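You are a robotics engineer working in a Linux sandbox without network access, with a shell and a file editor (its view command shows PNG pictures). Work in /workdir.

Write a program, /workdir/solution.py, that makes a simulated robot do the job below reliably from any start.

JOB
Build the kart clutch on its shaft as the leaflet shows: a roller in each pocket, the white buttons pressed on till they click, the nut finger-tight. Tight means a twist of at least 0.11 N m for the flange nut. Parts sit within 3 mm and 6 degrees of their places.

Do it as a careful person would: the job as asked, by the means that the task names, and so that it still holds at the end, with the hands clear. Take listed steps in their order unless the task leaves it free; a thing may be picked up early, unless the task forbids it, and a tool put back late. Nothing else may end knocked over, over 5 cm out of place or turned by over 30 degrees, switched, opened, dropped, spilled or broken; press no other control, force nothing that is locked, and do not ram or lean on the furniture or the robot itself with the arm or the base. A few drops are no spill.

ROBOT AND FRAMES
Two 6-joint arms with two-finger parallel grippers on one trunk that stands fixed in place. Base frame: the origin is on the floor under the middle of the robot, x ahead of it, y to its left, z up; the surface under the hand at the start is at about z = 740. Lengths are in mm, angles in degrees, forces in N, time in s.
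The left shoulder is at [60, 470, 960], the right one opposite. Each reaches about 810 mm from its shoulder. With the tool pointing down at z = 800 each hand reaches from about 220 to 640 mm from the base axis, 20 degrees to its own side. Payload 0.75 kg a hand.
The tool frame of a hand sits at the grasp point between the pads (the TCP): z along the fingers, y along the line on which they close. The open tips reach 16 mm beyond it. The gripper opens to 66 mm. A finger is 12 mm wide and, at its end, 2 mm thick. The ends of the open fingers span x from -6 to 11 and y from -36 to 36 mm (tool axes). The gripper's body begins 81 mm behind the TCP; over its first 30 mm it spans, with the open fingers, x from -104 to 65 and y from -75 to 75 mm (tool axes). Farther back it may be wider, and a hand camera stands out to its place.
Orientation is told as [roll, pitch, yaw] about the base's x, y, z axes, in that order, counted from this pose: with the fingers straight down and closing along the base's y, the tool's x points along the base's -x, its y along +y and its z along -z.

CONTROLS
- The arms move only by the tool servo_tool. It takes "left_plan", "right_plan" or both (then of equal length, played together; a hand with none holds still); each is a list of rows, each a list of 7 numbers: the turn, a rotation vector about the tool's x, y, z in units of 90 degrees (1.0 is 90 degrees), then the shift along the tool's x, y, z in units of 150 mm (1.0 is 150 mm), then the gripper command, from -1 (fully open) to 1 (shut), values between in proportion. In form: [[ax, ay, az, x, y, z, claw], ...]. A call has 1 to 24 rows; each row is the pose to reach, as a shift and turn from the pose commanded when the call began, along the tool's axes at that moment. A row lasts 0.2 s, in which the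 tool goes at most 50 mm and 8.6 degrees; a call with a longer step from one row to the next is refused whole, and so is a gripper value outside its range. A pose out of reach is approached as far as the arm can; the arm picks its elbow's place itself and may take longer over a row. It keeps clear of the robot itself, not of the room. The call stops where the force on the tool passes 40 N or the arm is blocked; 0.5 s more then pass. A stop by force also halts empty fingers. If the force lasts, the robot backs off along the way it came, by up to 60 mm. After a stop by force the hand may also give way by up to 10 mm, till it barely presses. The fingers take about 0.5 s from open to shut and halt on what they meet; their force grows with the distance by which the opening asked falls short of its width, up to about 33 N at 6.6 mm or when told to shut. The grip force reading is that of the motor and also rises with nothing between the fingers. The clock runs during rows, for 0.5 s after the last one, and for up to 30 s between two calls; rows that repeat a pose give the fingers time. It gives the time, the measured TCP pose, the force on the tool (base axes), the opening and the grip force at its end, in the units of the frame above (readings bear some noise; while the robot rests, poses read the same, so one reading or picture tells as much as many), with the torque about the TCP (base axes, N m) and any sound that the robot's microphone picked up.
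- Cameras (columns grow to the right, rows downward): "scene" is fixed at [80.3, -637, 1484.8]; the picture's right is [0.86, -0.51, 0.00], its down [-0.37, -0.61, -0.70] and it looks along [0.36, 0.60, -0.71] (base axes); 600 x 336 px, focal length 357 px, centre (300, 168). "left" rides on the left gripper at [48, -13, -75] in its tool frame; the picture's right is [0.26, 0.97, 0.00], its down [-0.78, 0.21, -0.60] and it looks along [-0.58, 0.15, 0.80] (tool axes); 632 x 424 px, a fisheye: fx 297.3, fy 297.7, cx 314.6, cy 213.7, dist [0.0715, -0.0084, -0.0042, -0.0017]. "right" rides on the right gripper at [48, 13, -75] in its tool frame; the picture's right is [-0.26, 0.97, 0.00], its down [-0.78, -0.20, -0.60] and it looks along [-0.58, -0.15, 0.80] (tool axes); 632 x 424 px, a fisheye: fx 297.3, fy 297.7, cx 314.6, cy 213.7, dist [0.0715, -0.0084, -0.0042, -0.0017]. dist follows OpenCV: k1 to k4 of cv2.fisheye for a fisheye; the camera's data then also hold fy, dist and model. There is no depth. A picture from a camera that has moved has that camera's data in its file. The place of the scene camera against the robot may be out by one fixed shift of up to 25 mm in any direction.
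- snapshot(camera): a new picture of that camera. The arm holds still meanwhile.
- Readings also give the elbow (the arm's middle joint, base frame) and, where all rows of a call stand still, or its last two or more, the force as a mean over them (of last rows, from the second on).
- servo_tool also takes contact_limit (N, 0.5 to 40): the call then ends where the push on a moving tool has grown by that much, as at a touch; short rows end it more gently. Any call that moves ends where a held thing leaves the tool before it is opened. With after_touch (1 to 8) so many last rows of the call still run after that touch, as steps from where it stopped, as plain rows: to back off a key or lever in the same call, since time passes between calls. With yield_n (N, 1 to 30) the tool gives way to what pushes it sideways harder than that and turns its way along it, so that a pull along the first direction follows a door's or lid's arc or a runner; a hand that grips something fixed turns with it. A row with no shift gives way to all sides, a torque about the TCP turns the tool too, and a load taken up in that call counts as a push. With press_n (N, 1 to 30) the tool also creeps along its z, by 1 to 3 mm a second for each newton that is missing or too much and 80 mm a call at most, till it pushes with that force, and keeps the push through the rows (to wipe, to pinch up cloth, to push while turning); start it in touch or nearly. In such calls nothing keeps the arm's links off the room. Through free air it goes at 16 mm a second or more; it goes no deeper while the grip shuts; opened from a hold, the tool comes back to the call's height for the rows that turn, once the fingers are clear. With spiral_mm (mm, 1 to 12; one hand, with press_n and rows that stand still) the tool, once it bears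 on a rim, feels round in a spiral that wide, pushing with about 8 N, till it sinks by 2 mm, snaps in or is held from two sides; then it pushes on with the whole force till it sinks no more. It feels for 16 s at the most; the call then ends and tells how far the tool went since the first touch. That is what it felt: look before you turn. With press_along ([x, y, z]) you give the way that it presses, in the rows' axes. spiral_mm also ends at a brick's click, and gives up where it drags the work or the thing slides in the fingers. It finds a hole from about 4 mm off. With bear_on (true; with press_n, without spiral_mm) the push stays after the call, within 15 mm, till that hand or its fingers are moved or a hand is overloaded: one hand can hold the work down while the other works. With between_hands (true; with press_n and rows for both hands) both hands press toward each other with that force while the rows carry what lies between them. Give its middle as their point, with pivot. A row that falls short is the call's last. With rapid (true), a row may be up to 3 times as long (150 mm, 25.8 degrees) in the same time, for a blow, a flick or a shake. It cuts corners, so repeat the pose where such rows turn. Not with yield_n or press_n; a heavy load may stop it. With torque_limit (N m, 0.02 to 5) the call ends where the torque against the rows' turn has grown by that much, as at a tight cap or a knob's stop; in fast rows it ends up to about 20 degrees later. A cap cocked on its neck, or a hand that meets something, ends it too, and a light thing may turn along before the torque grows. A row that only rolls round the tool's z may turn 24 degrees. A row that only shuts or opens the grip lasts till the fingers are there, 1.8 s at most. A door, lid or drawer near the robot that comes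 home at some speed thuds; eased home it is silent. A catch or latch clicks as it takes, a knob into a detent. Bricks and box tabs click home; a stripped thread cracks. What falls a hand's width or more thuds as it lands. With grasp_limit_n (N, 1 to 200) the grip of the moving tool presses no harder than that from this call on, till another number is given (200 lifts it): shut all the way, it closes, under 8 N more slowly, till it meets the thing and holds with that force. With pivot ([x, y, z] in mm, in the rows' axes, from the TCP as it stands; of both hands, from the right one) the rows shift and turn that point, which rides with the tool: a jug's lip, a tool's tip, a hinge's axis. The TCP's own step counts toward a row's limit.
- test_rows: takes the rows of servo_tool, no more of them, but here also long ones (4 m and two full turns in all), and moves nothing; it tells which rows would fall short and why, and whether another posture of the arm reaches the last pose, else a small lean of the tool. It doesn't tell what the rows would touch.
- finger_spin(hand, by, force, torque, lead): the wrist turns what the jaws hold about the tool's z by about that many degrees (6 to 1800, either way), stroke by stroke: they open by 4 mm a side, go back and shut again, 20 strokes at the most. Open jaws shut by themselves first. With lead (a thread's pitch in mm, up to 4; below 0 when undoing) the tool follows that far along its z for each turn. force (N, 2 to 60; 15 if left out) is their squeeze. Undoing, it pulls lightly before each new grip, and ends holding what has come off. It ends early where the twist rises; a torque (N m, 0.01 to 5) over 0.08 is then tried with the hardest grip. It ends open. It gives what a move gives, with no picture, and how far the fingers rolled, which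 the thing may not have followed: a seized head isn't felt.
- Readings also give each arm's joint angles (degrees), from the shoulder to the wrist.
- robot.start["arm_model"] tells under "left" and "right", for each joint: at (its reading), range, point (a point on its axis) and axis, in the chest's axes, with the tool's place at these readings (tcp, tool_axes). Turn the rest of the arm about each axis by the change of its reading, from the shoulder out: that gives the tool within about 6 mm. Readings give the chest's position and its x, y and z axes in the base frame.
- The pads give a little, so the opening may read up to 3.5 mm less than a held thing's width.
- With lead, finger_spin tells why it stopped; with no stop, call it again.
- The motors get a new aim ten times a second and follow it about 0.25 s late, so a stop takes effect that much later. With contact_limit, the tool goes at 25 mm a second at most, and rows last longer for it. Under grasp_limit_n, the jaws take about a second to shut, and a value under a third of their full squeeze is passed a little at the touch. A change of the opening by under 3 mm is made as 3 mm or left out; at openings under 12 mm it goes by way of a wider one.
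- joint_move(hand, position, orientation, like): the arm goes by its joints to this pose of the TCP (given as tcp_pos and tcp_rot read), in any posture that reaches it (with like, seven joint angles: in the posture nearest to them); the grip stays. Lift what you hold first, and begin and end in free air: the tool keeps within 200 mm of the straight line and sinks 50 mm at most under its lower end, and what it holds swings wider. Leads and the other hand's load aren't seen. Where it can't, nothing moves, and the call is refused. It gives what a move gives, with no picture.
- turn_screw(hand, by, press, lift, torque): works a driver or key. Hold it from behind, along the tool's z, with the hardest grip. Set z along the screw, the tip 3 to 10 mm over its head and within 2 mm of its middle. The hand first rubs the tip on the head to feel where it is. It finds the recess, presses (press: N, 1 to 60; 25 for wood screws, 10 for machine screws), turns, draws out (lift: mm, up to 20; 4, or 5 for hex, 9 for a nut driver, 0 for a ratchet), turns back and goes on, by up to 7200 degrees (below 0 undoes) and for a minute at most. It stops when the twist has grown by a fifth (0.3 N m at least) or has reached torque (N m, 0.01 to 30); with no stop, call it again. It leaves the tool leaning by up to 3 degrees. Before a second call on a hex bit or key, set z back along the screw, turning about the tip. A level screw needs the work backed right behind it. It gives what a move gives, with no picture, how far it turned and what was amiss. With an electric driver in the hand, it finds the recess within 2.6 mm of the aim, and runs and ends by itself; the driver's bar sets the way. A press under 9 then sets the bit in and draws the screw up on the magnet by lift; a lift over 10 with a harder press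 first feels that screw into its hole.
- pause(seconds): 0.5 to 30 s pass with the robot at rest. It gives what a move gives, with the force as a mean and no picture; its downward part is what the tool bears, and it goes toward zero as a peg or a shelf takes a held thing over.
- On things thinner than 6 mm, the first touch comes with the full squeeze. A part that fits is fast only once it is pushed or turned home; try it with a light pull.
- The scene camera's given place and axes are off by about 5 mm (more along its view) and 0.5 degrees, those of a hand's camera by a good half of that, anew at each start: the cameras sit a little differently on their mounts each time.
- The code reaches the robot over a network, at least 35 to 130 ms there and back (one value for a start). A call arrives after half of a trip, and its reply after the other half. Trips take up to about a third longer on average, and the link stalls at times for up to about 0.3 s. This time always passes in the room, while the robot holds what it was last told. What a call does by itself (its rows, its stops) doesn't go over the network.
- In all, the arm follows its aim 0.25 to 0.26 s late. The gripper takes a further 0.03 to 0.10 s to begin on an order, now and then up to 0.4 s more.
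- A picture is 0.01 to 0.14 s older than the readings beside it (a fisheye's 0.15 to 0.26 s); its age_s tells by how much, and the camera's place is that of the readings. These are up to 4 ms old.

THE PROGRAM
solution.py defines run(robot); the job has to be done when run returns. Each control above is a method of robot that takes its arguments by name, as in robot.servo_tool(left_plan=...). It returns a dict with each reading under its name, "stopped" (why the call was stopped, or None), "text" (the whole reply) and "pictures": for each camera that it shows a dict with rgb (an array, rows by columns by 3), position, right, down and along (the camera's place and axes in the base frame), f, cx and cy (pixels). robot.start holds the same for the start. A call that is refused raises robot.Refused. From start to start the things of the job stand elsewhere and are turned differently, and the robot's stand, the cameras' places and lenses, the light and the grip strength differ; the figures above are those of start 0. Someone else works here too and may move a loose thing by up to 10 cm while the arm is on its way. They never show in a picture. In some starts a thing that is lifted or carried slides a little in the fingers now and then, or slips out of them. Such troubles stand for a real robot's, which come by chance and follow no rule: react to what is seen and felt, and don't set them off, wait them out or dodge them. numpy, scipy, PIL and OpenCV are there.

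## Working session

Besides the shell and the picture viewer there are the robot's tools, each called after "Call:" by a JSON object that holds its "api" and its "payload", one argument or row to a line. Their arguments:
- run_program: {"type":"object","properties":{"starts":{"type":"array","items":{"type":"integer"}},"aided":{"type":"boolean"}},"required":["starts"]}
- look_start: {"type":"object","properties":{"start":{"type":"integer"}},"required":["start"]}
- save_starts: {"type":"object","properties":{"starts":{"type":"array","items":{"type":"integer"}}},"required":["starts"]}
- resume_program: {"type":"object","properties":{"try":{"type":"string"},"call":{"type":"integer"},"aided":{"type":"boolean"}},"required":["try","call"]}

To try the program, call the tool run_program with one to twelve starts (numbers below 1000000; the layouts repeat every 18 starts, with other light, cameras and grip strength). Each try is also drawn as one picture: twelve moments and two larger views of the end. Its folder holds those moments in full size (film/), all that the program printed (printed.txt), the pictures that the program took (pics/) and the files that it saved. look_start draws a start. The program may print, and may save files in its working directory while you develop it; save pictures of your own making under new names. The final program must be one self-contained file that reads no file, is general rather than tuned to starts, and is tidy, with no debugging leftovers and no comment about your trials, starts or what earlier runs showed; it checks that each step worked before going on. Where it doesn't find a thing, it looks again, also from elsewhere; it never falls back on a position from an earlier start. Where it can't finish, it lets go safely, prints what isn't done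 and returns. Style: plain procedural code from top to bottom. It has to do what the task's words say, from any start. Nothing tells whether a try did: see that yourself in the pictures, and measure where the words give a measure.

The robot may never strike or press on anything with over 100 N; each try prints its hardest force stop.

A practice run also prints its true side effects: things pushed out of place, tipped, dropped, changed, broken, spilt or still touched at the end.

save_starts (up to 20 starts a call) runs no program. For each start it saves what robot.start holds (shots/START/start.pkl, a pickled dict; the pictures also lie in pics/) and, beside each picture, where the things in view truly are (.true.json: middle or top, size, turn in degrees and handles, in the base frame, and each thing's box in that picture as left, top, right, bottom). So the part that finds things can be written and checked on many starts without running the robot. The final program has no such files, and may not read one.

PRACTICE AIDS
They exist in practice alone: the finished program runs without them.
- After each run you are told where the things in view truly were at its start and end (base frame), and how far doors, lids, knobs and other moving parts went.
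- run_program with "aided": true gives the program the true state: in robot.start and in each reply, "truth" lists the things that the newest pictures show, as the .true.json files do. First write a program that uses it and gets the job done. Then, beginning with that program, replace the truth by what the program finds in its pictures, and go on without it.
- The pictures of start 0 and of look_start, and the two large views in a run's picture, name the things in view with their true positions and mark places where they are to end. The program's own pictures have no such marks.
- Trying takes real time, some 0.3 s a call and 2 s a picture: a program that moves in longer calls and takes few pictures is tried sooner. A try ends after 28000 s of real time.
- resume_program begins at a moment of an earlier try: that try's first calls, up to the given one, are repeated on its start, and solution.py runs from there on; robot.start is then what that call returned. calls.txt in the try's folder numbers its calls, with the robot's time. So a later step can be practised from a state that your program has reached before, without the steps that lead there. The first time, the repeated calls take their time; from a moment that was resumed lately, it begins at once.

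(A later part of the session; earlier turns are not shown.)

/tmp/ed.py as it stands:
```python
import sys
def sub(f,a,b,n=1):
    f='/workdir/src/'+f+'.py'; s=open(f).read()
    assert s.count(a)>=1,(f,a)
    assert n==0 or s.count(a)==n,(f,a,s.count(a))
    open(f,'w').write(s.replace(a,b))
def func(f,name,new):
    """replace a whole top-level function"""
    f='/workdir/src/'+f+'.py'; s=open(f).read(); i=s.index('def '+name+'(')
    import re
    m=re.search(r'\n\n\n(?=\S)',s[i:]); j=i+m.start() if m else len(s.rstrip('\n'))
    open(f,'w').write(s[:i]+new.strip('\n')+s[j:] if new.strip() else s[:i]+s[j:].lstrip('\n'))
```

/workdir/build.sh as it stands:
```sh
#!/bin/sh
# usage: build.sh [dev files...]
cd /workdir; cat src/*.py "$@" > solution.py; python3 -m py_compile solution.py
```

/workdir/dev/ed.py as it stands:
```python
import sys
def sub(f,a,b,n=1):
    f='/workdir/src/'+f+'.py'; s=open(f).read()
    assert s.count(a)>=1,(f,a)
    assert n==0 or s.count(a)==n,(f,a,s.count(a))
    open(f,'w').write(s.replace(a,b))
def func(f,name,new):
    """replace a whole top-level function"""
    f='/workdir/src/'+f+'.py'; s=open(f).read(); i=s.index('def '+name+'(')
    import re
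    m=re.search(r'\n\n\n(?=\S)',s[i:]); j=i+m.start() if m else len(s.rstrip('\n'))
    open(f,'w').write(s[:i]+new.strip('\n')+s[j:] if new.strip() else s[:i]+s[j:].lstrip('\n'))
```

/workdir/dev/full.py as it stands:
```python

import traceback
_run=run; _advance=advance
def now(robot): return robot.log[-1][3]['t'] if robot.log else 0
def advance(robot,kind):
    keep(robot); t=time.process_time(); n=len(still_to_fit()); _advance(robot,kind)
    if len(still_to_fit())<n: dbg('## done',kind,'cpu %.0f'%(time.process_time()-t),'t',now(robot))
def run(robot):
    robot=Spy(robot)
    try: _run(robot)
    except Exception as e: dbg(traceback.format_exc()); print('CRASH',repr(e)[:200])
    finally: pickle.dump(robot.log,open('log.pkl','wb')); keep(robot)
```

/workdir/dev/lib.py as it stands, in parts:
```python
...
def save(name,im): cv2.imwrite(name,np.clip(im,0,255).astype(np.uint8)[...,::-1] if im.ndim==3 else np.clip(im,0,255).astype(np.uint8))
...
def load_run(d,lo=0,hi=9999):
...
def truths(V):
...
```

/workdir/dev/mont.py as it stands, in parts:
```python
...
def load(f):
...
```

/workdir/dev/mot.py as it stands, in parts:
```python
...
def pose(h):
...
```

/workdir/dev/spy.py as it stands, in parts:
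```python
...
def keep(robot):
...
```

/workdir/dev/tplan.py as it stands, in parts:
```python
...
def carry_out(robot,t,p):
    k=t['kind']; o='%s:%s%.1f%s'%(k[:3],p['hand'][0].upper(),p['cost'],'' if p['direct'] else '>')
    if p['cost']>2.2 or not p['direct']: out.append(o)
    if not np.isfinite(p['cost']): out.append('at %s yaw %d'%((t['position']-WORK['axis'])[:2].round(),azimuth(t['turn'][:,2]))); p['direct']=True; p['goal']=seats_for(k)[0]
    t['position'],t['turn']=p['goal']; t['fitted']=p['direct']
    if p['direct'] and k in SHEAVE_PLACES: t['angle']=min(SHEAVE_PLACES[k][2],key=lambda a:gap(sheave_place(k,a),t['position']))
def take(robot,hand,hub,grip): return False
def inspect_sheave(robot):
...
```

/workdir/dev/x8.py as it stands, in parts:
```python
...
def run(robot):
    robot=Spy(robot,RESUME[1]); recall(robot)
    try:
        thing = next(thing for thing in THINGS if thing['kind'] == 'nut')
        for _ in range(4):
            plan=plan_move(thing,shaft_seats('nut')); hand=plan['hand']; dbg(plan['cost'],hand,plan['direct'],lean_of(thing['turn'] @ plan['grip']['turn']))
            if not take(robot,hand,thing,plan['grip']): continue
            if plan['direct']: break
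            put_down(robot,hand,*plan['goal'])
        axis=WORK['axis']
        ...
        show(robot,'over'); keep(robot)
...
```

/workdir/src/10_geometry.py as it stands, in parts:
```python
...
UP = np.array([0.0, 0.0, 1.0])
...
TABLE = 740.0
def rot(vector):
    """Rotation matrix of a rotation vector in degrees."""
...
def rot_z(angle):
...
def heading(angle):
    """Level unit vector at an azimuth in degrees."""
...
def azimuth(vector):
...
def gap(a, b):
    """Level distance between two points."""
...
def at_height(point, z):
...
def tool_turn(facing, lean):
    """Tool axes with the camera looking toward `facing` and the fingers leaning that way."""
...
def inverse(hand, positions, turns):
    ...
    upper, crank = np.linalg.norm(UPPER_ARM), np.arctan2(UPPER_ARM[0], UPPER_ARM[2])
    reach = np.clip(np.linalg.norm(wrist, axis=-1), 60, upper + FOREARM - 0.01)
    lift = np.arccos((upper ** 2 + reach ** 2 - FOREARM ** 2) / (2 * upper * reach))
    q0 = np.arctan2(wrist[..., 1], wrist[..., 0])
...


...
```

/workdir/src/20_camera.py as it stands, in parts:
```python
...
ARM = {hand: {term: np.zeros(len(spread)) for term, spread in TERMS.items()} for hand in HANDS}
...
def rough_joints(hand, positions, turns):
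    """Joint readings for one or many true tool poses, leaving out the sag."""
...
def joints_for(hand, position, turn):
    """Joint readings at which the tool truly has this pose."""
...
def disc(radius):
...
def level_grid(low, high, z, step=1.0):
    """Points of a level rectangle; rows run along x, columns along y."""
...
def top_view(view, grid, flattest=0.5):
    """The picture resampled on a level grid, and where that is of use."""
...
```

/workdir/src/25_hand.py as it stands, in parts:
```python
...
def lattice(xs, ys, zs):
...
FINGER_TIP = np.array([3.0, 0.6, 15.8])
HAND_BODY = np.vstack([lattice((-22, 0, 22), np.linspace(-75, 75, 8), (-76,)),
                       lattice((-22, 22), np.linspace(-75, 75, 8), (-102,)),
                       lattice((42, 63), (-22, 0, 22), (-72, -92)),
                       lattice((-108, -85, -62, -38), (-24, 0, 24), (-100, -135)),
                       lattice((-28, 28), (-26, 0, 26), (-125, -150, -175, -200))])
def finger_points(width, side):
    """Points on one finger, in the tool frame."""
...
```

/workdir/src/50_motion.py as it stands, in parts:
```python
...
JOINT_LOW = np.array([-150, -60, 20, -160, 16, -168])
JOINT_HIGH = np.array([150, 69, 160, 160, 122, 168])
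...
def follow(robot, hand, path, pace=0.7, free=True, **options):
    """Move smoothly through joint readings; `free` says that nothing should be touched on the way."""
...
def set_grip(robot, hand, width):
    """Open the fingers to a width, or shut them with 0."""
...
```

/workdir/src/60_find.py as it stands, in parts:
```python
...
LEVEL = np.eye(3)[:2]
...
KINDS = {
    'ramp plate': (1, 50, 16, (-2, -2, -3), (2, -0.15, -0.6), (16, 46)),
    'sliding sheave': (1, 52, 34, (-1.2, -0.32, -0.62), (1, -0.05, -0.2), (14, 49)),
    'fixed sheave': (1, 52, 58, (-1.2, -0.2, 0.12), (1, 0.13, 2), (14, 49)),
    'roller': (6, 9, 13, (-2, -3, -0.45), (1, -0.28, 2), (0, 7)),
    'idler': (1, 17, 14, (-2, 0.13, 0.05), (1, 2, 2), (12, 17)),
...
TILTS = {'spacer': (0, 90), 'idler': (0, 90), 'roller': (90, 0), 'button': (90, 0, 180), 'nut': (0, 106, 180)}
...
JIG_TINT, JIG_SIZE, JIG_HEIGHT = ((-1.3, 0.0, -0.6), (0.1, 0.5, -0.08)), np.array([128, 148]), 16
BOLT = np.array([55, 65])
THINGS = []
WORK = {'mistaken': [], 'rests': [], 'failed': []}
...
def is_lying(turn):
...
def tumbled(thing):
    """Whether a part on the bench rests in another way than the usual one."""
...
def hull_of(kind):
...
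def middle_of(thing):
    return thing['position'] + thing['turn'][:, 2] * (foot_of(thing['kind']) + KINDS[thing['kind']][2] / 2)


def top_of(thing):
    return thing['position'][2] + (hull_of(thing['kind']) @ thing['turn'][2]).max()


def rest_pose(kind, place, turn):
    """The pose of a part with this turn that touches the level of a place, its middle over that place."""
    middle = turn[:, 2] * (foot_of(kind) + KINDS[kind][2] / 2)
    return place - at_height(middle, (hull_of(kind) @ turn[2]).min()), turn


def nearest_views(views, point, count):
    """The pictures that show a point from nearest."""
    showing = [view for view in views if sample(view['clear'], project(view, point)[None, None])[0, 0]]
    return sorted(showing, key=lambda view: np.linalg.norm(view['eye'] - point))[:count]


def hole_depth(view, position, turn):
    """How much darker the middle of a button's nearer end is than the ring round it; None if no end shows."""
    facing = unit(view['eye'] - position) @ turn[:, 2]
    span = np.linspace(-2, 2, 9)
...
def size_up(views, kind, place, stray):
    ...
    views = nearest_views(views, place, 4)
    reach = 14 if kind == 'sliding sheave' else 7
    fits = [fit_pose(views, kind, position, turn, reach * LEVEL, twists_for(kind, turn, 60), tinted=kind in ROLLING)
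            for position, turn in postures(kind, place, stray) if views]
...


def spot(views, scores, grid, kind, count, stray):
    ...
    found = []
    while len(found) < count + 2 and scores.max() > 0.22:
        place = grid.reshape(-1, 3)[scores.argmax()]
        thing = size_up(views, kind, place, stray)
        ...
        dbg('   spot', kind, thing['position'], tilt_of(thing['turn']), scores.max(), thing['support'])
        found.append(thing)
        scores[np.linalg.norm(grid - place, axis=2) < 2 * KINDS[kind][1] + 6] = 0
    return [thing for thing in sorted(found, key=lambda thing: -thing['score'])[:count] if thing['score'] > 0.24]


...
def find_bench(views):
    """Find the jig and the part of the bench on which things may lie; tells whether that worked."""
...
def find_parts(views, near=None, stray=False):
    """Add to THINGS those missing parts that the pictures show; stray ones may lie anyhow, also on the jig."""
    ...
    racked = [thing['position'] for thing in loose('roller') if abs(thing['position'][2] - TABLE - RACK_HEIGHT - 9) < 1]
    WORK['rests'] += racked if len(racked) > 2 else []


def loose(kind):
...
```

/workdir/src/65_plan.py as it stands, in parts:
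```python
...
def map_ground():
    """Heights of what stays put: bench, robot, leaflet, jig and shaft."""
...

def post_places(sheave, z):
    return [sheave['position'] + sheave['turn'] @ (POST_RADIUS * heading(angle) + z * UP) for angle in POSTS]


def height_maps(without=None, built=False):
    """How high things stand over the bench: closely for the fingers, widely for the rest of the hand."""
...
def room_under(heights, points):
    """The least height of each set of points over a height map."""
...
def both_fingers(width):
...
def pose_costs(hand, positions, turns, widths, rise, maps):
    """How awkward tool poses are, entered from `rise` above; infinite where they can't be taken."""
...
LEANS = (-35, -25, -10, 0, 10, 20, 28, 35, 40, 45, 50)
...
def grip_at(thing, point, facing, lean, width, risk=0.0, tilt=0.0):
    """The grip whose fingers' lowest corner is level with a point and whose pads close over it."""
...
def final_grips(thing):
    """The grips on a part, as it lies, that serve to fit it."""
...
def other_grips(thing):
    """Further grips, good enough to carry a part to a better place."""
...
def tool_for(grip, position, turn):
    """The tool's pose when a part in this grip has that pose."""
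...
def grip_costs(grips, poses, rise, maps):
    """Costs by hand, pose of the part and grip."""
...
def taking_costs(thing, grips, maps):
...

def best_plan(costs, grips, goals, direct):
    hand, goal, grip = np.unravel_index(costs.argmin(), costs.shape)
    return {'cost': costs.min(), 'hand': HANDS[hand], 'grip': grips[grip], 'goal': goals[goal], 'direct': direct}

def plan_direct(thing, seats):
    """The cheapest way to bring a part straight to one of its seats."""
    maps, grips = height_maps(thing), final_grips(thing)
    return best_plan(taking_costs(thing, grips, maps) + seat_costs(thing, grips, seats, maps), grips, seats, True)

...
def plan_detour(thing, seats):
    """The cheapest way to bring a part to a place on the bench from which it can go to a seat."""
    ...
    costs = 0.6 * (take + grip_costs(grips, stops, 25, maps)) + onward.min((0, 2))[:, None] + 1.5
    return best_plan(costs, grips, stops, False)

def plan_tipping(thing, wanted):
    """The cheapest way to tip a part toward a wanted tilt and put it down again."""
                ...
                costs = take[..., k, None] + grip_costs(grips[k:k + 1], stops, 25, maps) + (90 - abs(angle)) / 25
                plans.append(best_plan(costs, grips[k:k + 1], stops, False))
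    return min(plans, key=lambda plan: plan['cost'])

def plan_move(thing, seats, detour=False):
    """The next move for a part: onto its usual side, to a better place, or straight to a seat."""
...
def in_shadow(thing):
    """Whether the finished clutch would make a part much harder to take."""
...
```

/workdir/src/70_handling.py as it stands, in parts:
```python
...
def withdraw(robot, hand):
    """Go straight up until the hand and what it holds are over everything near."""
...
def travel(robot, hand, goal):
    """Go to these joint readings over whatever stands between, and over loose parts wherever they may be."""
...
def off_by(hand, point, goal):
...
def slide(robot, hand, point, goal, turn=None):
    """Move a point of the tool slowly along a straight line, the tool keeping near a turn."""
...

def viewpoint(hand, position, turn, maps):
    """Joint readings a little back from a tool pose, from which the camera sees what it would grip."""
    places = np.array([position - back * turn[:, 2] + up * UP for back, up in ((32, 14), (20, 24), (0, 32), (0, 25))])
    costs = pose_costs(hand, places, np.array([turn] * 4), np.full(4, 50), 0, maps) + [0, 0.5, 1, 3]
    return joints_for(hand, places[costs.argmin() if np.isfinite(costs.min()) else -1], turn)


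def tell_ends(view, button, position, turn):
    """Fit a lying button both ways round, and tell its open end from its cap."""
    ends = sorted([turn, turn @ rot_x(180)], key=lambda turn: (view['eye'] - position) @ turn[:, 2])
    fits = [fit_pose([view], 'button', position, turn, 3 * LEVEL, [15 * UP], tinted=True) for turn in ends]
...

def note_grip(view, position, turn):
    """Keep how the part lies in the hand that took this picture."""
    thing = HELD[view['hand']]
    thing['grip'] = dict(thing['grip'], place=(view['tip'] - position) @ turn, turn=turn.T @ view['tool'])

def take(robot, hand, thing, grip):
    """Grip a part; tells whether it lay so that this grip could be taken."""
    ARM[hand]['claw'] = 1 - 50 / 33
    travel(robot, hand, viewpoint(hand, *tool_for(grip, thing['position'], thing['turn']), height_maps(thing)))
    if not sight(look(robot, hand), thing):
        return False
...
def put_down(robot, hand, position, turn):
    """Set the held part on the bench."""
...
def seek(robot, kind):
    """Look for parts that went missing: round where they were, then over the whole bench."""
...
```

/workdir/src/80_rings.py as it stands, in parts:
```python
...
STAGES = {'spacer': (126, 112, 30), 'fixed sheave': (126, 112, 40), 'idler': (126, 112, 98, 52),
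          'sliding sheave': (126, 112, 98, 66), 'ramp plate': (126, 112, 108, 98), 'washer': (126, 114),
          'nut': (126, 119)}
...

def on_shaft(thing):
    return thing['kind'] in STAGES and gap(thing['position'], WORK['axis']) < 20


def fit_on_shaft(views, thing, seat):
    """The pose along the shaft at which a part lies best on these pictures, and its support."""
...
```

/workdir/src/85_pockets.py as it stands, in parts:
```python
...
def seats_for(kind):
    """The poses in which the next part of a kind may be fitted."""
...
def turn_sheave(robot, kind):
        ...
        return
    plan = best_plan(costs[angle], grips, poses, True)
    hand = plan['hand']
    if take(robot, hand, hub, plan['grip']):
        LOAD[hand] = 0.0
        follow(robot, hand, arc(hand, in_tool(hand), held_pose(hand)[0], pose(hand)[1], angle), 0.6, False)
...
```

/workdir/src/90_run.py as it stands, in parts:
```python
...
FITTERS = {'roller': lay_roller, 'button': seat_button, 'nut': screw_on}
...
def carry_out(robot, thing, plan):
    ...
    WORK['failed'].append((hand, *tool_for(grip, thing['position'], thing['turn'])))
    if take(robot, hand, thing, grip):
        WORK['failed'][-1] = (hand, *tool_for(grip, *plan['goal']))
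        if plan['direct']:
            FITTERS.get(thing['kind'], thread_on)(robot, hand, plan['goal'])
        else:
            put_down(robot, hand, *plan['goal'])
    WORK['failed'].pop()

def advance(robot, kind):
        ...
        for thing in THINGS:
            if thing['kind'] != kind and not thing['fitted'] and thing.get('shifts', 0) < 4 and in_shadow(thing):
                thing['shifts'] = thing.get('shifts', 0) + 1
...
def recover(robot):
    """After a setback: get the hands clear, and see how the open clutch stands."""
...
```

```bash
cd /workdir && cat > /tmp/e.py <<'EOF'
exec(open('/workdir/dev/ed.py').read())
sub('60_find',"""        found.append(thing)
""","""        found += [thing] if outside(middle_of(thing), THINGS + found, 2) else []
""")
sub('60_find',"    while len(found) < count + 2 and scores.max() > 0.22:\n","    for _ in range(count + 3):\n        if scores.max() < 0.22:\n            break\n")
func('60_find','outside','''
def outside(places, things, margin=4):
    """Which of some places none of these things covers."""
    free = np.ones(places.shape[:-1], bool)
    for thing in things:
        free &= np.linalg.norm((places - middle_of(thing))[..., :2], axis=-1) > KINDS[thing['kind']][1] + margin
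    return free
''')
sub('60_find',"""    WORK['rests'] += racked if len(racked) > 2 else []
""","""    if len(racked) > 2:
        WORK['rests'] += [place for place in racked if all(gap(place, known) > 8 for known in WORK['rests'])]
""")
EOF
python3 /tmp/e.py; python3 dev/tstray.py 027 | grep roller; ls runs | grep -E "start(11|29|47)$"; cat > /tmp/t.py <<'EOF'
exec(open('/workdir/dev/lib.py').read())
def dbg(*a): pass
d='runs/013_start11'
V=load_run(d,0,70); find_bench(V); find_parts(V); print(WORK['axis'])
for t in truths(V): print(t['name'],t['centre'],t['yaw'])
grid=level_grid((380,-330),(760,200),TABLE+6,0.6)
L=[top_view(v,grid,0.4) for v in V]; A=np.array([np.where(s[...,None],t,np.nan) for t,s in L]); im=np.nan_to_num(np.nanmedian(A,0)).astype(np.uint8)
save('/tmp/a.png',im[::-1,::-1])
EOF
python3 /tmp/t.py 2>/dev/null
```

```text
13 roller [275.0, 38.0, 746.0], -164.0, 180)] | [272.  38.] 0 0.58 0.65 ; [455. -56.] 90 0.34 0.39
20 roller [274.0, -323.0, 746.0], 146.0, 180)] | [ 273. -322.] 0 0.62 0.69 ; [ 415. -291.] 90 0.61 0.54 ; [ 419. -334.] 90 0.59 0.52 ; [ 409. -248.] 90 0.51 0.59
t5 roller [261.0, -360.0, 746.0], 162.0, 180)] | [ 267. -360.] 0 0.58 0.68 ; [ 469. -341.] 90 0.46 0.38
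t9 roller [271.0, -120.0, 746.0], 144.0, 180)] | [ 274. -120.] 0 0.60 0.59
013_start11
[547.41 -60.11 740.  ]
shaft spacer [355.0, -49.0, 745.0] 38.0
fixed sheave [521.0, 141.0, 769.0] -2.0
idler bushing [629.0, 226.0, 747.0] 103.0
sliding sheave [603.0, 336.0, 756.0] -26.0
roller weight [602.0, -214.0, 757.0] -30.0
roller weight [581.0, -250.0, 757.0] -30.0
roller weight [560.0, -286.0, 757.0] -30.0
roller weight [645.0, -239.0, 757.0] -30.0
roller weight [624.0, -275.0, 757.0] -30.0
roller weight [603.0, -312.0, 757.0] -30.0
ramp plate [613.0, -464.0, 748.0] 17.0
thick washer [483.0, -334.0, 742.0] -84.0
slide button [330.0, -235.0, 746.0] -130.0
slide button [363.0, -126.0, 746.0] -142.0
slide button [621.0, -40.0, 746.0] 63.0
flange nut [423.0, 34.0, 747.0] 68.0
roller rest [603.0, -263.0, 746.0] -120.0
```

View /tmp/a.png

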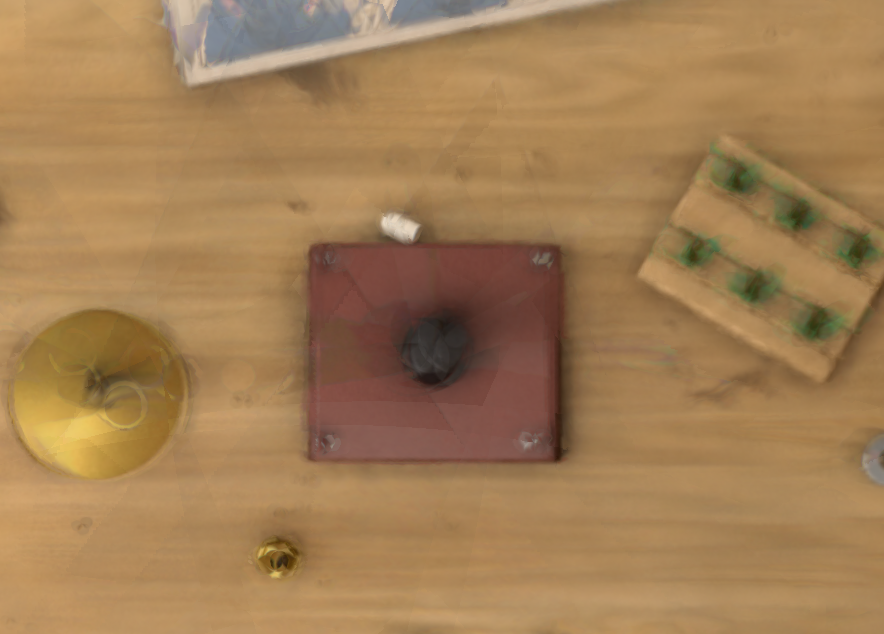

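```bash
cd /workdir && cat > dev/t11.py <<'EOF'
exec(open('/workdir/dev/lib.py').read())
from scipy.optimize import differential_evolution
d='runs/013_start11'; ARM.update(pickle.load(open(d+'/arm.pkl','rb'))); W,T=pickle.load(open(d+'/world.pkl','rb')); WORK.update(W); THINGS[:]=T; map_ground()
b=max(loose('button'),key=lambda t:t['position'][0]); ax=WORK['axis']; print(b['position'],azimuth(b['turn'][:,2]),ax)
def box(x,y,z,s=6):
    P=lattice(*[np.linspace(a,c,int(abs(c-a)/s)+2) for a,c in (x,y,z)]); e=np.zeros(len(P),bool)
    for k,(a,c) in enumerate((x,y,z)): e|=(P[:,k]==a)|(P[:,k]==c)
    return P[e]
BODY=np.vstack([box((-22,22),(-75,75),(-102,-78)),box((42,63),(-22,22),(-92,-72)),box((-108,-38),(-24,24),(-135,-100))])
def dist(P):
    r=np.linalg.norm((P-ax)[:,:2],axis=1); z=P[:,2]-TABLE
    cyl=lambda r,R,H:np.maximum(r-R,z-H)
    o=np.abs(P-ax)[:,:2]; jig=np.maximum((o-JIG_SIZE/2).max(1),z-16)
    return dict(shaft=np.minimum(cyl(r,8.5,112),cyl(r,6,126)).min(),collar=cyl(r,22,30).min(),jig=jig.min(),bolt=cyl(np.linalg.norm(o-BOLT,axis=1),8,22).min(),table=z.min())
axis=b['turn'][:,2]; axis=axis if axis[1]>0 else -axis
def margins(x,op):
    turn,lean,tilt,shift,up,across=x; f=azimuth(axis)+turn
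    R=rot(tilt*heading(f))@tool_turn(f,lean); c=b['position']+shift*axis+up*UP+across*R[:,1]
    p=c-R@(FINGER_TIP+[3,0,-3])      # pad point 3 mm inside of the tip corner
    q=joints_for('right',p,R); F=dist(p+both_fingers(op)@R.T); B=dist(p+BODY@R.T)
    return dict(q1=(70-q[1])*3,q2=(q[2]-14)*1,fjig=min(F['jig'],F['bolt'])*2+2,ftable=F['table']*2+3,fshaft=F['shaft'],bshaft=B['shaft'],blow=min(B['jig'],B['bolt'],B['collar'],B['table'])),q,R
for op in (18,22):
  for up in (0,2):
    r=differential_evolution(lambda x:-min(margins(x,op)[0].values()),[(-25,25),(25,65),(-50,50),(-7,8),(-1,up),(-(op-15)/2,(op-15)/2)],seed=1,maxiter=60,popsize=12,tol=1e-3,polish=False)
    m,q,R=margins(r.x,op); print(op,r.x,{k:round(v,1) for k,v in m.items()},q.round(),'lean az',azimuth(R[:,2]).round(),np.degrees(np.arccos(-R[2,2])).round())
EOF
python3 dev/t11.py
```

```text
[623.42 -39.94 746.5 ] 66.652312353241 [547.41 -60.12 740.  ]
18 [-20.14  46.84  28.92  -4.7   -0.05   0.24] {'q1': np.float64(-1.1), 'q2': np.float64(30.3), 'fjig': np.float64(-1.2), 'ftable': np.float64(-0.6), 'fshaft': np.float64(16.4), 'bshaft': np.float64(-0.1), 'blow': np.float64(-1.1)} [ 27.  70.  44.  64.  40. -46.] lean az 71.0 53.0
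18 [-20.16  46.91  28.14  -5.44   1.79  -1.48] {'q1': np.float64(0.5), 'q2': np.float64(31.1), 'fjig': np.float64(0.5), 'ftable': np.float64(1.6), 'fshaft': np.float64(17.2), 'bshaft': np.float64(0.7), 'blow': np.float64(0.5)} [ 27.  70.  45.  63.  39. -46.] lean az 70.0 53.0
22 [-23.71  44.07  31.99  -6.15  -0.07   3.2 ] {'q1': np.float64(-0.6), 'q2': np.float64(30.0), 'fjig': np.float64(-1.5), 'ftable': np.float64(-0.5), 'fshaft': np.float64(13.5), 'bshaft': np.float64(-1.5), 'blow': np.float64(-0.2)} [ 27.  70.  44.  62.  40. -39.] lean az 72.0 52.0
22 [-23.07  44.62  31.38  -6.54   1.99   1.28] {'q1': np.float64(0.2), 'q2': np.float64(30.4), 'fjig': np.float64(0.3), 'ftable': np.float64(1.7), 'fshaft': np.float64(14.9), 'bshaft': np.float64(0.2), 'blow': np.float64(1.6)} [ 27.  70.  44.  62.  40. -41.] lean az 71.0 53.0
```

```bash
cd /workdir && sed -n '1,/^axis=/p' dev/t11.py > dev/t11b.py && cat >> dev/t11b.py <<'EOF'
def margins(x,hand,side):
    f,lean,tilt,shift,op=x
    R=rot(tilt*heading(f))@tool_turn(f,lean); c=b['position']+shift*axis+5.5*UP
    tipp=finger_points(op,side)[:6]; low=tipp[(tipp@R[2]).argmin()]
    p=c-R@low
    q=joints_for(hand,p,R); F=dist(p+both_fingers(op)@R.T); B=dist(p+BODY@R.T)
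    J=np.minimum(q-JOINT_LOW,JOINT_HIGH-q)
    return dict(q1=(70-q[1])*3,q2=(q[2]-14)*1,qw=J[3:].min()+8,fjig=min(F['jig'],F['bolt'])*2+4,ftable=F['table']*2+3,fshaft=F['shaft'],bshaft=B['shaft'],blow=min(B['jig'],B['bolt'],B['collar'],B['table'])),q,R
for side in (1,-1):
  for tl in ((-15,15),(-80,-15),(15,80)):
    r=differential_evolution(lambda x:-min(margins(x,'right',side)[0].values()),[(-20,110),(-65,65),tl,(-7,7),(0,66)],seed=1,maxiter=40,popsize=14,tol=1e-3,polish=False)
    m,q,R=margins(r.x,'right',side); print(side,r.x,{k:float(round(v,1)) for k,v in m.items()},q.round(),'lean az',azimuth(R[:,2]).round(),np.degrees(np.arccos(-R[2,2])).round())
EOF
python3 dev/t11b.py
```

```text
[623.42 -39.94 746.5 ] 66.652312353241 [547.41 -60.12 740.  ]
1 [ 79.69  43.7  -12.82  -6.98   0.5 ] {'q1': 8.5, 'q2': 30.3, 'qw': 30.7, 'fjig': 8.2, 'ftable': 27.0, 'fshaft': 18.7, 'bshaft': 8.1, 'blow': 13.9} [ 29.  67.  44.  46.  39. -81.] lean az 67.0 45.0
1 [ 83.18  41.62 -16.19  -6.44   1.73] {'q1': 8.1, 'q2': 29.4, 'qw': 31.0, 'fjig': 8.1, 'ftable': 27.0, 'fshaft': 16.0, 'bshaft': 8.5, 'blow': 14.3} [ 30.  67.  43.  43.  39. -83.] lean az 66.0 44.0
1 [ 9.72 24.81 37.87 -4.3   0.03] {'q1': 8.6, 'q2': 30.6, 'qw': 28.4, 'fjig': 8.8, 'ftable': 24.5, 'fshaft': 20.4, 'bshaft': 8.4, 'blow': 18.3} [30. 67. 45. 42. 36.  5.] lean az 63.0 44.0
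-1 [67.41 52.88 10.88 -6.99 26.78] {'q1': 7.0, 'q2': 33.6, 'qw': 34.9, 'fjig': 6.9, 'ftable': 27.0, 'fshaft': 6.9, 'bshaft': 7.4, 'blow': 6.7} [ 27.  68.  48.  65.  43. -73.] lean az 76.0 54.0
-1 [ 83.64  40.91 -15.89  -5.78   0.02] {'q1': 8.0, 'q2': 29.1, 'qw': 31.6, 'fjig': 7.4, 'ftable': 25.9, 'fshaft': 14.3, 'bshaft': 7.4, 'blow': 14.8} [ 30.  67.  43.  42.  40. -82.] lean az 66.0 43.0
-1 [10.57 25.87 40.93 -3.69  2.02] {'q1': 9.3, 'q2': 32.3, 'qw': 27.1, 'fjig': 8.9, 'ftable': 27.0, 'fshaft': 20.3, 'bshaft': 8.9, 'blow': 14.9} [29. 67. 46. 49. 35. -1.] lean az 64.0 47.0
```

```bash
cd /workdir && cat > /tmp/e.py <<'EOF'
exec(open('/workdir/dev/ed.py').read())
sub('65_plan',"def best_plan(costs, grips, goals, direct):","def best_plan(costs, grips, goals, move):")
sub('65_plan',"'goal': goals[goal], 'direct': direct}","'goal': goals[goal], 'move': move}")
sub('65_plan',"grips, seats, True)","grips, seats, 'fit')")
sub('65_plan',"grips, stops, False)","grips, stops, 'shift')")
sub('65_plan',"stops, False))","stops, 'shift'))")
sub('85_pockets',"grips, poses, True)","grips, poses, 'turn')")
func('65_plan','plan_move','''
def plan_drag(thing):
    """The best way to draw a part under the finger tips to where it can be gripped."""
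    position, turn, maps = thing['position'], thing['turn'], height_maps(thing)
    top, axis = at_height(middle_of(thing), top_of(thing) - 1.5), turn[:, 2] * is_lying(turn)
    facings = azimuth(axis) + np.array([-12, -6, 0, 6, 12, 168, 174, 180, 186, 192]) if axis.any() else range(0, 360, 10)
    grips = [grip_at(thing, top + shift * axis, facing, lean, 0, abs(shift) / 10, tilt)
             for shift in (-5, 0, 5) for facing in facings for lean in LEANS for tilt in (-8, 0, 8)]
    close = maps[0], cv2.dilate(maps[0], disc(3))
    costs = taking_costs(thing, grips, close)
    best = np.argsort(costs.min((0, 1)))[:20]
    grips, body = [grips[k] for k in best], position + 0.8 * hull_of(thing['kind']) @ turn.T
    draws = np.array([length * heading(angle) for length in (30, 55) for angle in range(0, 360, 20)])
    swept = (body + np.linspace(0.2, 1, 9)[:, None, None, None] * draws[:, None]).swapaxes(0, 1)
    goals = [(position + draw, turn) for draw in draws]
    onward = grip_costs(final_grips(thing) + other_grips(thing)[::3], goals, 25, maps).min((0, 2))
    onward = np.minimum(onward, 20) + np.where(room_under(maps[0], swept).min(1) > -2, 0, np.inf)
    return best_plan(costs[..., best] + grip_costs(grips, goals, 25, close) + onward[:, None], grips, goals, 'drag')


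def plan_move(thing, seats, detour=False):
    """The next move for a part: straight to a seat, to a better place, or back onto its usual side."""
    if tumbled(thing):
        plan = plan_tipping(thing, TILTS[thing['kind']][0])
    else:
        plan = plan_detour(thing, seats) if detour else plan_direct(thing, seats)
        if plan['move'] == 'fit' and plan['cost'] >= 3:
            plan = min(plan, plan_detour(thing, seats), key=lambda plan: plan['cost'])
    return plan if np.isfinite(plan['cost']) or on_shaft(thing) else plan_drag(thing)
''')
func('70_handling','viewpoint','''
def viewpoint(hand, position, turn, maps):
    """Joint readings a little back from a tool pose, and an opening, with which the camera sees what it would grip."""
    places = np.array([position - back * turn[:, 2] + up * UP for back, up in ((32, 14), (20, 24), (0, 32), (0, 25))])
    for width in (50, 30):
        costs = pose_costs(hand, places, np.array([turn] * 4), np.full(4, width + 6), 0, maps) + [0, 0.5, 1, 3]
        if np.isfinite(costs.min()):
            return joints_for(hand, places[costs.argmin()], turn), width
    return joints_for(hand, places[-1], turn), 30
''')
sub('70_handling','''def take(robot, hand, thing, grip):
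    """Grip a part; tells whether it lay so that this grip could be taken."""
    ARM[hand]['claw'] = 1 - 50 / 33
    travel(robot, hand, viewpoint(hand, *tool_for(grip, thing['position'], thing['turn']), height_maps(thing)))
''','''def reach(robot, hand, thing, grip):
    """Bring the open fingers down on a part; tells whether it lay so that this grip could be taken."""
    q, width = viewpoint(hand, *tool_for(grip, thing['position'], thing['turn']), height_maps(thing))
    ARM[hand]['claw'] = 1 - width / 33
    travel(robot, hand, q)
''')
sub('70_handling','''thing['kind'])
    width = set_grip(robot, hand, 0)
    dbg('gripped', off_by(hand, FINGER_TIP, tips), width)
''','''thing['kind'])
    return True


def drag(robot, hand, thing, position):
    """Draw the part under the finger tips along the bench."""
    tip, tool = pose(hand)
    tips = tip + tool @ FINGER_TIP - 4 * UP
    slide(robot, hand, FINGER_TIP, tips)
    dbg('press', off_by(hand, FINGER_TIP, tips), ARM[hand]['force'], ARM[hand]['width'])
    for step in np.linspace(0, position - thing['position'], 4)[1:]:
        follow(robot, hand, [joints_for(hand, tips + step - tool @ FINGER_TIP, tool)], 0.08, False)
        dbg('drag', off_by(hand, FINGER_TIP, tips + step), ARM[hand]['force'], ARM[hand]['width'])
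    thing['position'] = position
    withdraw(robot, hand)


def take(robot, hand, thing, grip):
    """Shut the fingers on a part, and measure how it lies in them."""
    width = set_grip(robot, hand, 0)
    dbg('gripped', width)
''')
sub('70_handling',"    note_grip(view, position, turn)\n    return True\n","    note_grip(view, position, turn)\n")
sub('85_pockets',"""    if take(robot, hand, hub, plan['grip']):
""","""    if reach(robot, hand, hub, plan['grip']):
        take(robot, hand, hub, plan['grip'])
""")
sub('90_run',"""    if take(robot, hand, thing, grip):
        WORK['failed'][-1] = (hand, *tool_for(grip, *plan['goal']))
        if plan['direct']:
            FITTERS.get(thing['kind'], thread_on)(robot, hand, plan['goal'])
        else:
            put_down(robot, hand, *plan['goal'])
""","""    as_planned = reach(robot, hand, thing, grip)
    if as_planned and plan['move'] == 'drag':
        drag(robot, hand, thing, plan['goal'][0])
    elif as_planned:
        take(robot, hand, thing, grip)
        WORK['failed'][-1] = (hand, *tool_for(grip, *plan['goal']))
        if plan['move'] == 'fit':
            FITTERS.get(thing['kind'], thread_on)(robot, hand, plan['goal'])
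        else:
            put_down(robot, hand, *plan['goal'])
""")
sub('90_run',"plan['direct']","plan['move']")
sub('90_run',"thing.get('shifts', 0) < 4","thing.get('shifts', 0) < 6")
func('80_rings','on_shaft','')
sub('65_plan','''def post_places(''','''def on_shaft(thing):
    return thing['kind'] in STAGES and gap(thing['position'], WORK['axis']) < 20


def post_places(''')
sub('60_find',"    reach = 14 if kind == 'sliding sheave' else 7\n","    doubt = 14 if kind == 'sliding sheave' else 7\n")
sub('60_find',"reach * LEVEL","doubt * LEVEL")
sub('10_geometry',"    reach = np.clip(","    span = np.clip(")
sub('10_geometry',"reach ** 2","span ** 2",0)
sub('10_geometry',"upper * reach","upper * span")
EOF
python3 /tmp/e.py; sed -i "s/p\['direct'\]=True/p['move']='fit'/; s/p\['direct'\]/(p['move']=='fit')/g; s/def take(robot,hand,hub,grip)/def reach(robot,hand,hub,grip)/" dev/tplan.py
cat > /tmp/t.py <<'EOF'
import sys; sys.argv=sys.argv[:1]
exec(open('/workdir/dev/tplan.py').read().split("if __name__")[0])
d='runs/013_start11'
ARM.update(pickle.load(open(d+'/arm.pkl','rb'))); W,T=pickle.load(open(d+'/world.pkl','rb')); WORK.update(W); THINGS[:]=T; map_ground()
b=max(loose('button'),key=lambda t:t['position'][0]); p0=b['position'].copy()
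for dx,dy in ((0,0),(-2,0),(2,2),(-3,3),(3,3),(-2,-3)):
    b['position']=p0+[dx,dy,0]
    t=time.time(); p=plan_move(b,seats_for('button'),True); R=b['turn']@p['grip']['turn']
    print(dx,dy,p['move'],p['cost'],p['hand'],'az %.0f lean %.0f tilt %.0f'%(azimuth(R[:,2]),np.degrees(np.arccos(-R[2,2])),np.degrees(np.arcsin(R[2,1]))),p['goal'][0]-b['position'],'%.1fs'%(time.time()-t))
    b['position']=p['goal'][0]; p=plan_move(b,seats_for('button'),True); print('    then',p['move'],p['cost'])
EOF
python3 /tmp/t.py
```

```text
0 0 drag inf left az -114 lean 36 tilt -8 [30.  0.  0.] 2.0s
    then drag inf
-2 0 drag inf left az -114 lean 36 tilt -8 [30.  0.  0.] 2.0s
    then drag inf
2 2 drag inf left az -114 lean 36 tilt -8 [30.  0.  0.] 2.0s
    then drag inf
-3 3 drag inf left az -114 lean 36 tilt -8 [30.  0.  0.] 2.0s
    then drag inf
3 3 drag inf left az -114 lean 36 tilt -8 [30.  0.  0.] 2.0s
    then drag inf
-2 -3 drag 11.373256325499273 right az 71 lean 46 tilt -8 [  9.55 -54.16   0.  ] 2.0s
    then shift 5.531296110289581
```

```bash
cd /workdir && sed -n '1,/^axis=/p' dev/t11.py > /tmp/t.py && cat >> /tmp/t.py <<'EOF'
top=at_height(middle_of(b),top_of(b)-1.5); maps=height_maps(b)
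for tilt in (0,-8):
 for f in (66,72,78):
  for lean in (40,45,50):
    g=grip_at(b,top-5*axis,f,lean,0,0,tilt); p,R=tool_for(g,b['position'],b['turn']); q=joints_for('right',p,R); F=dist(p+both_fingers(8)@R.T); B=dist(p+BODY@R.T)
    print(tilt,f,lean,'q1 %.1f rough %.1f'%(q[1],rough_joints('right',p,R)[1]),'fjig %.1f bshaft %.1f blow %.1f'%(F['jig'],B['shaft'],min(B['jig'],B['bolt'],B['collar'])),[round(float(room_under(cv2.dilate(maps[0],disc(k)),p+HAND_BODY@R.T))) for k in (1,2,3)],round(float(room_under(maps[0],p+both_fingers(7)@R.T)),1))
EOF
python3 /tmp/t.py
```

```text
[623.42 -39.94 746.5 ] 66.652312353241 [547.41 -60.12 740.  ]
0 66 40 q1 70.0 rough 70.3 fjig 0.6 bshaft -6.1 blow 21.3 [27, -25, -39] 0.6
0 66 45 q1 67.4 rough 67.7 fjig -0.1 bshaft -6.4 blow 12.6 [-14, -28, -28] -0.1
0 66 50 q1 66.1 rough 66.4 fjig -0.9 bshaft 0.1 blow 9.7 [-19, -33, -33] -0.9
0 72 40 q1 74.7 rough 75.0 fjig 0.6 bshaft -5.7 blow 21.3 [-11, -25, -25] 0.6
0 72 45 q1 71.0 rough 71.3 fjig -0.1 bshaft -0.0 blow 12.6 [19, -14, -28] -0.1
0 72 50 q1 69.3 rough 69.6 fjig -0.9 bshaft 6.9 blow 9.0 [10, 10, 10] -0.9
0 78 40 q1 81.9 rough 82.2 fjig 0.6 bshaft -0.8 blow 21.3 [-11, -25, -25] 0.6
0 78 45 q1 77.3 rough 77.6 fjig -0.1 bshaft 6.6 blow 12.6 [27, 27, -14] -0.1
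0 78 50 q1 74.3 rough 74.6 fjig -0.9 bshaft 13.7 blow 8.9 [20, 20, 10] -0.9
-8 66 40 q1 65.4 rough 65.7 fjig -0.4 bshaft -6.1 blow 21.6 [-33, -47, -47] -0.3
-8 66 45 q1 63.9 rough 64.2 fjig -1.1 bshaft -6.3 blow 14.5 [-36, -36, -36] -1.0
-8 66 50 q1 63.2 rough 63.5 fjig -1.8 bshaft 0.1 blow 7.1 [-40, -40, -40] -1.7
-8 72 40 q1 67.5 rough 67.8 fjig -0.4 bshaft -6.2 blow 20.1 [-33, -33, -33] -0.3
-8 72 45 q1 66.0 rough 66.3 fjig -1.1 bshaft -0.0 blow 13.3 [-36, -36, -36] -1.0
-8 72 50 q1 65.4 rough 65.7 fjig -1.8 bshaft 6.9 blow 7.1 [7, 7, -26] -1.7
-8 78 40 q1 70.7 rough 71.0 fjig -0.4 bshaft -0.8 blow 19.3 [-33, -33, -33] -0.3
-8 78 45 q1 69.0 rough 69.3 fjig -1.1 bshaft 6.6 blow 12.2 [28, 16, -22] -1.0
-8 78 50 q1 68.4 rough 68.7 fjig -1.8 bshaft 13.7 blow 7.1 [20, 20, 7] -1.7
```

```bash
cd /workdir && cat > /tmp/e.py <<'EOF'
exec(open('/workdir/dev/ed.py').read())
s=open('/workdir/src/65_plan.py').read()
i=s.index("    facings = azimuth(axis) + np.array([-12"); j=s.index("    close = maps[0]")
s=s[:i]+"""    askew = 18 if axis.any() else 90
    draws = np.random.default_rng(0).uniform([-6, -askew, -35, -14], [6, askew, 55, 14], (8000, 4))
    grips = [grip_at(thing, top + shift * axis, azimuth(axis) + off + 180 * (k % 2), lean, 0,
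                     abs(off) / askew + abs(tilt) / 12, tilt) for k, (shift, off, lean, tilt) in enumerate(draws)]
"""+s[j:]
s=s.replace("draws = np.array([length","pulls = np.array([length").replace("* draws[:, None]","* pulls[:, None]").replace("(position + draw, turn) for draw in draws","(position + pull, turn) for pull in pulls")
open('/workdir/src/65_plan.py','w').write(s)
EOF
python3 /tmp/e.py
cat > /tmp/t.py <<'EOF'
import sys; sys.argv=sys.argv[:1]
exec(open('/workdir/dev/tplan.py').read().split("if __name__")[0])
d='runs/013_start11'
ARM.update(pickle.load(open(d+'/arm.pkl','rb'))); W,T=pickle.load(open(d+'/world.pkl','rb')); WORK.update(W); THINGS[:]=T; map_ground()
b=max(loose('button'),key=lambda t:t['position'][0]); p0=b['position'].copy(); R0=b['turn']
for dx,dy,a in ((0,0,0),(-2,0,0),(2,2,0),(-3,3,0),(3,3,0),(-2,-3,0),(0,0,-4),(-2,0,-4),(0,0,-8)):
    b['position']=p0+[dx,dy,0]; b['turn']=rot_z(a)@R0
    t=time.time(); p=plan_move(b,seats_for('button'),True); R=b['turn']@p['grip']['turn']
    print(dx,dy,a,p['move'],p['cost'],p['hand'],'az %.0f lean %.0f tilt %.0f'%(azimuth(R[:,2]),np.degrees(np.arccos(-R[2,2])),np.degrees(np.arcsin(R[2,1]))),p['goal'][0]-b['position'],'%.1fs'%(time.time()-t),end=' ')
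    b['position']=p['goal'][0]; p=plan_move(b,seats_for('button'),True); print('    then',p['move'],p['cost'])
EOF
python3 /tmp/t.py
```

```text
0 0 0 drag 11.189519644156817 right az 70 lean 50 tilt -10 [  9.55 -54.16   0.  ] 2.8s     then shift 5.6954777772557446
-2 0 0 drag inf left az -101 lean 34 tilt -14 [30.  0.  0.] 2.8s     then drag inf
2 2 0 drag inf left az -101 lean 34 tilt -14 [30.  0.  0.] 2.5s     then drag inf
-3 3 0 drag inf left az -101 lean 34 tilt -14 [30.  0.  0.] 2.7s     then drag inf
3 3 0 drag inf left az -101 lean 34 tilt -14 [30.  0.  0.] 2.7s     then drag inf
-2 -3 0 drag 10.051220940967873 right az 67 lean 52 tilt 3 [ 27.5  -47.63   0.  ] 2.7s     then shift 5.495845100987537
0 0 -4 drag inf left az -105 lean 34 tilt -14 [30.  0.  0.] 2.7s     then drag inf
-2 0 -4 drag inf left az -105 lean 34 tilt -14 [30.  0.  0.] 2.7s     then drag inf
0 0 -8 drag inf left az -109 lean 34 tilt -14 [30.  0.  0.] 2.7s     then drag inf
```

```bash
cd /workdir && sed -i 's/top_of(thing) - 1.5), turn/top_of(thing) + 0.8), turn/; s/tips = tip + tool @ FINGER_TIP - 4 \* UP/tips = tip + tool @ FINGER_TIP - 6 * UP/' src/65_plan.py src/70_handling.py && python3 /tmp/t.py
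```

```text
0 0 0 drag 8.207741435984957 right az 66 lean 51 tilt -9 [  9.55 -54.16   0.  ] 2.3s     then shift 5.6954777772557446
-2 0 0 drag 9.705536995152148 right az 62 lean 51 tilt -13 [ 27.5  -47.63   0.  ] 2.6s     then shift 5.794741943750988
2 2 0 drag 10.28728712596988 right az 70 lean 53 tilt -2 [  9.55 -54.16   0.  ] 2.8s     then shift 5.811339203905906
-3 3 0 drag 12.67097771522317 right az 70 lean 53 tilt -9 [ 27.5  -47.63   0.  ] 2.7s     then shift 5.8336851156084695
3 3 0 drag inf left az -101 lean 34 tilt -14 [30.  0.  0.] 2.7s     then drag inf
-2 -3 0 drag 9.079770111712367 right az 65 lean 53 tilt -1 [ 27.5  -47.63   0.  ] 2.2s     then shift 5.495845100987537
0 0 -4 drag 9.216888498510073 right az 66 lean 53 tilt -9 [  9.55 -54.16   0.  ] 2.7s     then shift 5.548443016253769
-2 0 -4 drag 10.549262167405857 right az 69 lean 53 tilt -2 [  9.55 -54.16   0.  ] 2.6s     then shift 5.499832088172114
0 0 -8 drag 9.581208766428471 right az 67 lean 52 tilt -8 [  9.55 -54.16   0.  ] 2.7s     then shift 5.5963491919490735
```

```bash
cd /workdir && cat > dev/x11.py <<'EOF'

def truth_of(robot,kind,p):
    T=[t for t in robot.last.get('truth') or [] if kind.split()[-1] in t['name'] and gap(t['centre'],p)<90]
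    return [(np.round(t['centre']).tolist(),t['yaw'],t['tilt']) for t in T]
def build(robot):
    for _ in range(6):
        keep(robot)
        try:
            if any(t['lost'] for t in THINGS): seek(robot,'button')
            th=max(loose('button'),key=lambda t:t['position'][0])
            if not in_shadow(th): print('out of shadow',th['position']); break
            plan=plan_move(th,seats_for('button'),True); print(plan['move'],round(plan['cost'],1),th['position'].round(),plan['goal'][0].round())
            carry_out(robot,th,plan)
        except (RuntimeError,robot.Refused) as e:
            dbg('SETBACK',e); print('setback',e); recover(robot)
EOF
./build.sh dev/spy.py dev/full.py dev/x11.py
```

```text
(no output)
```

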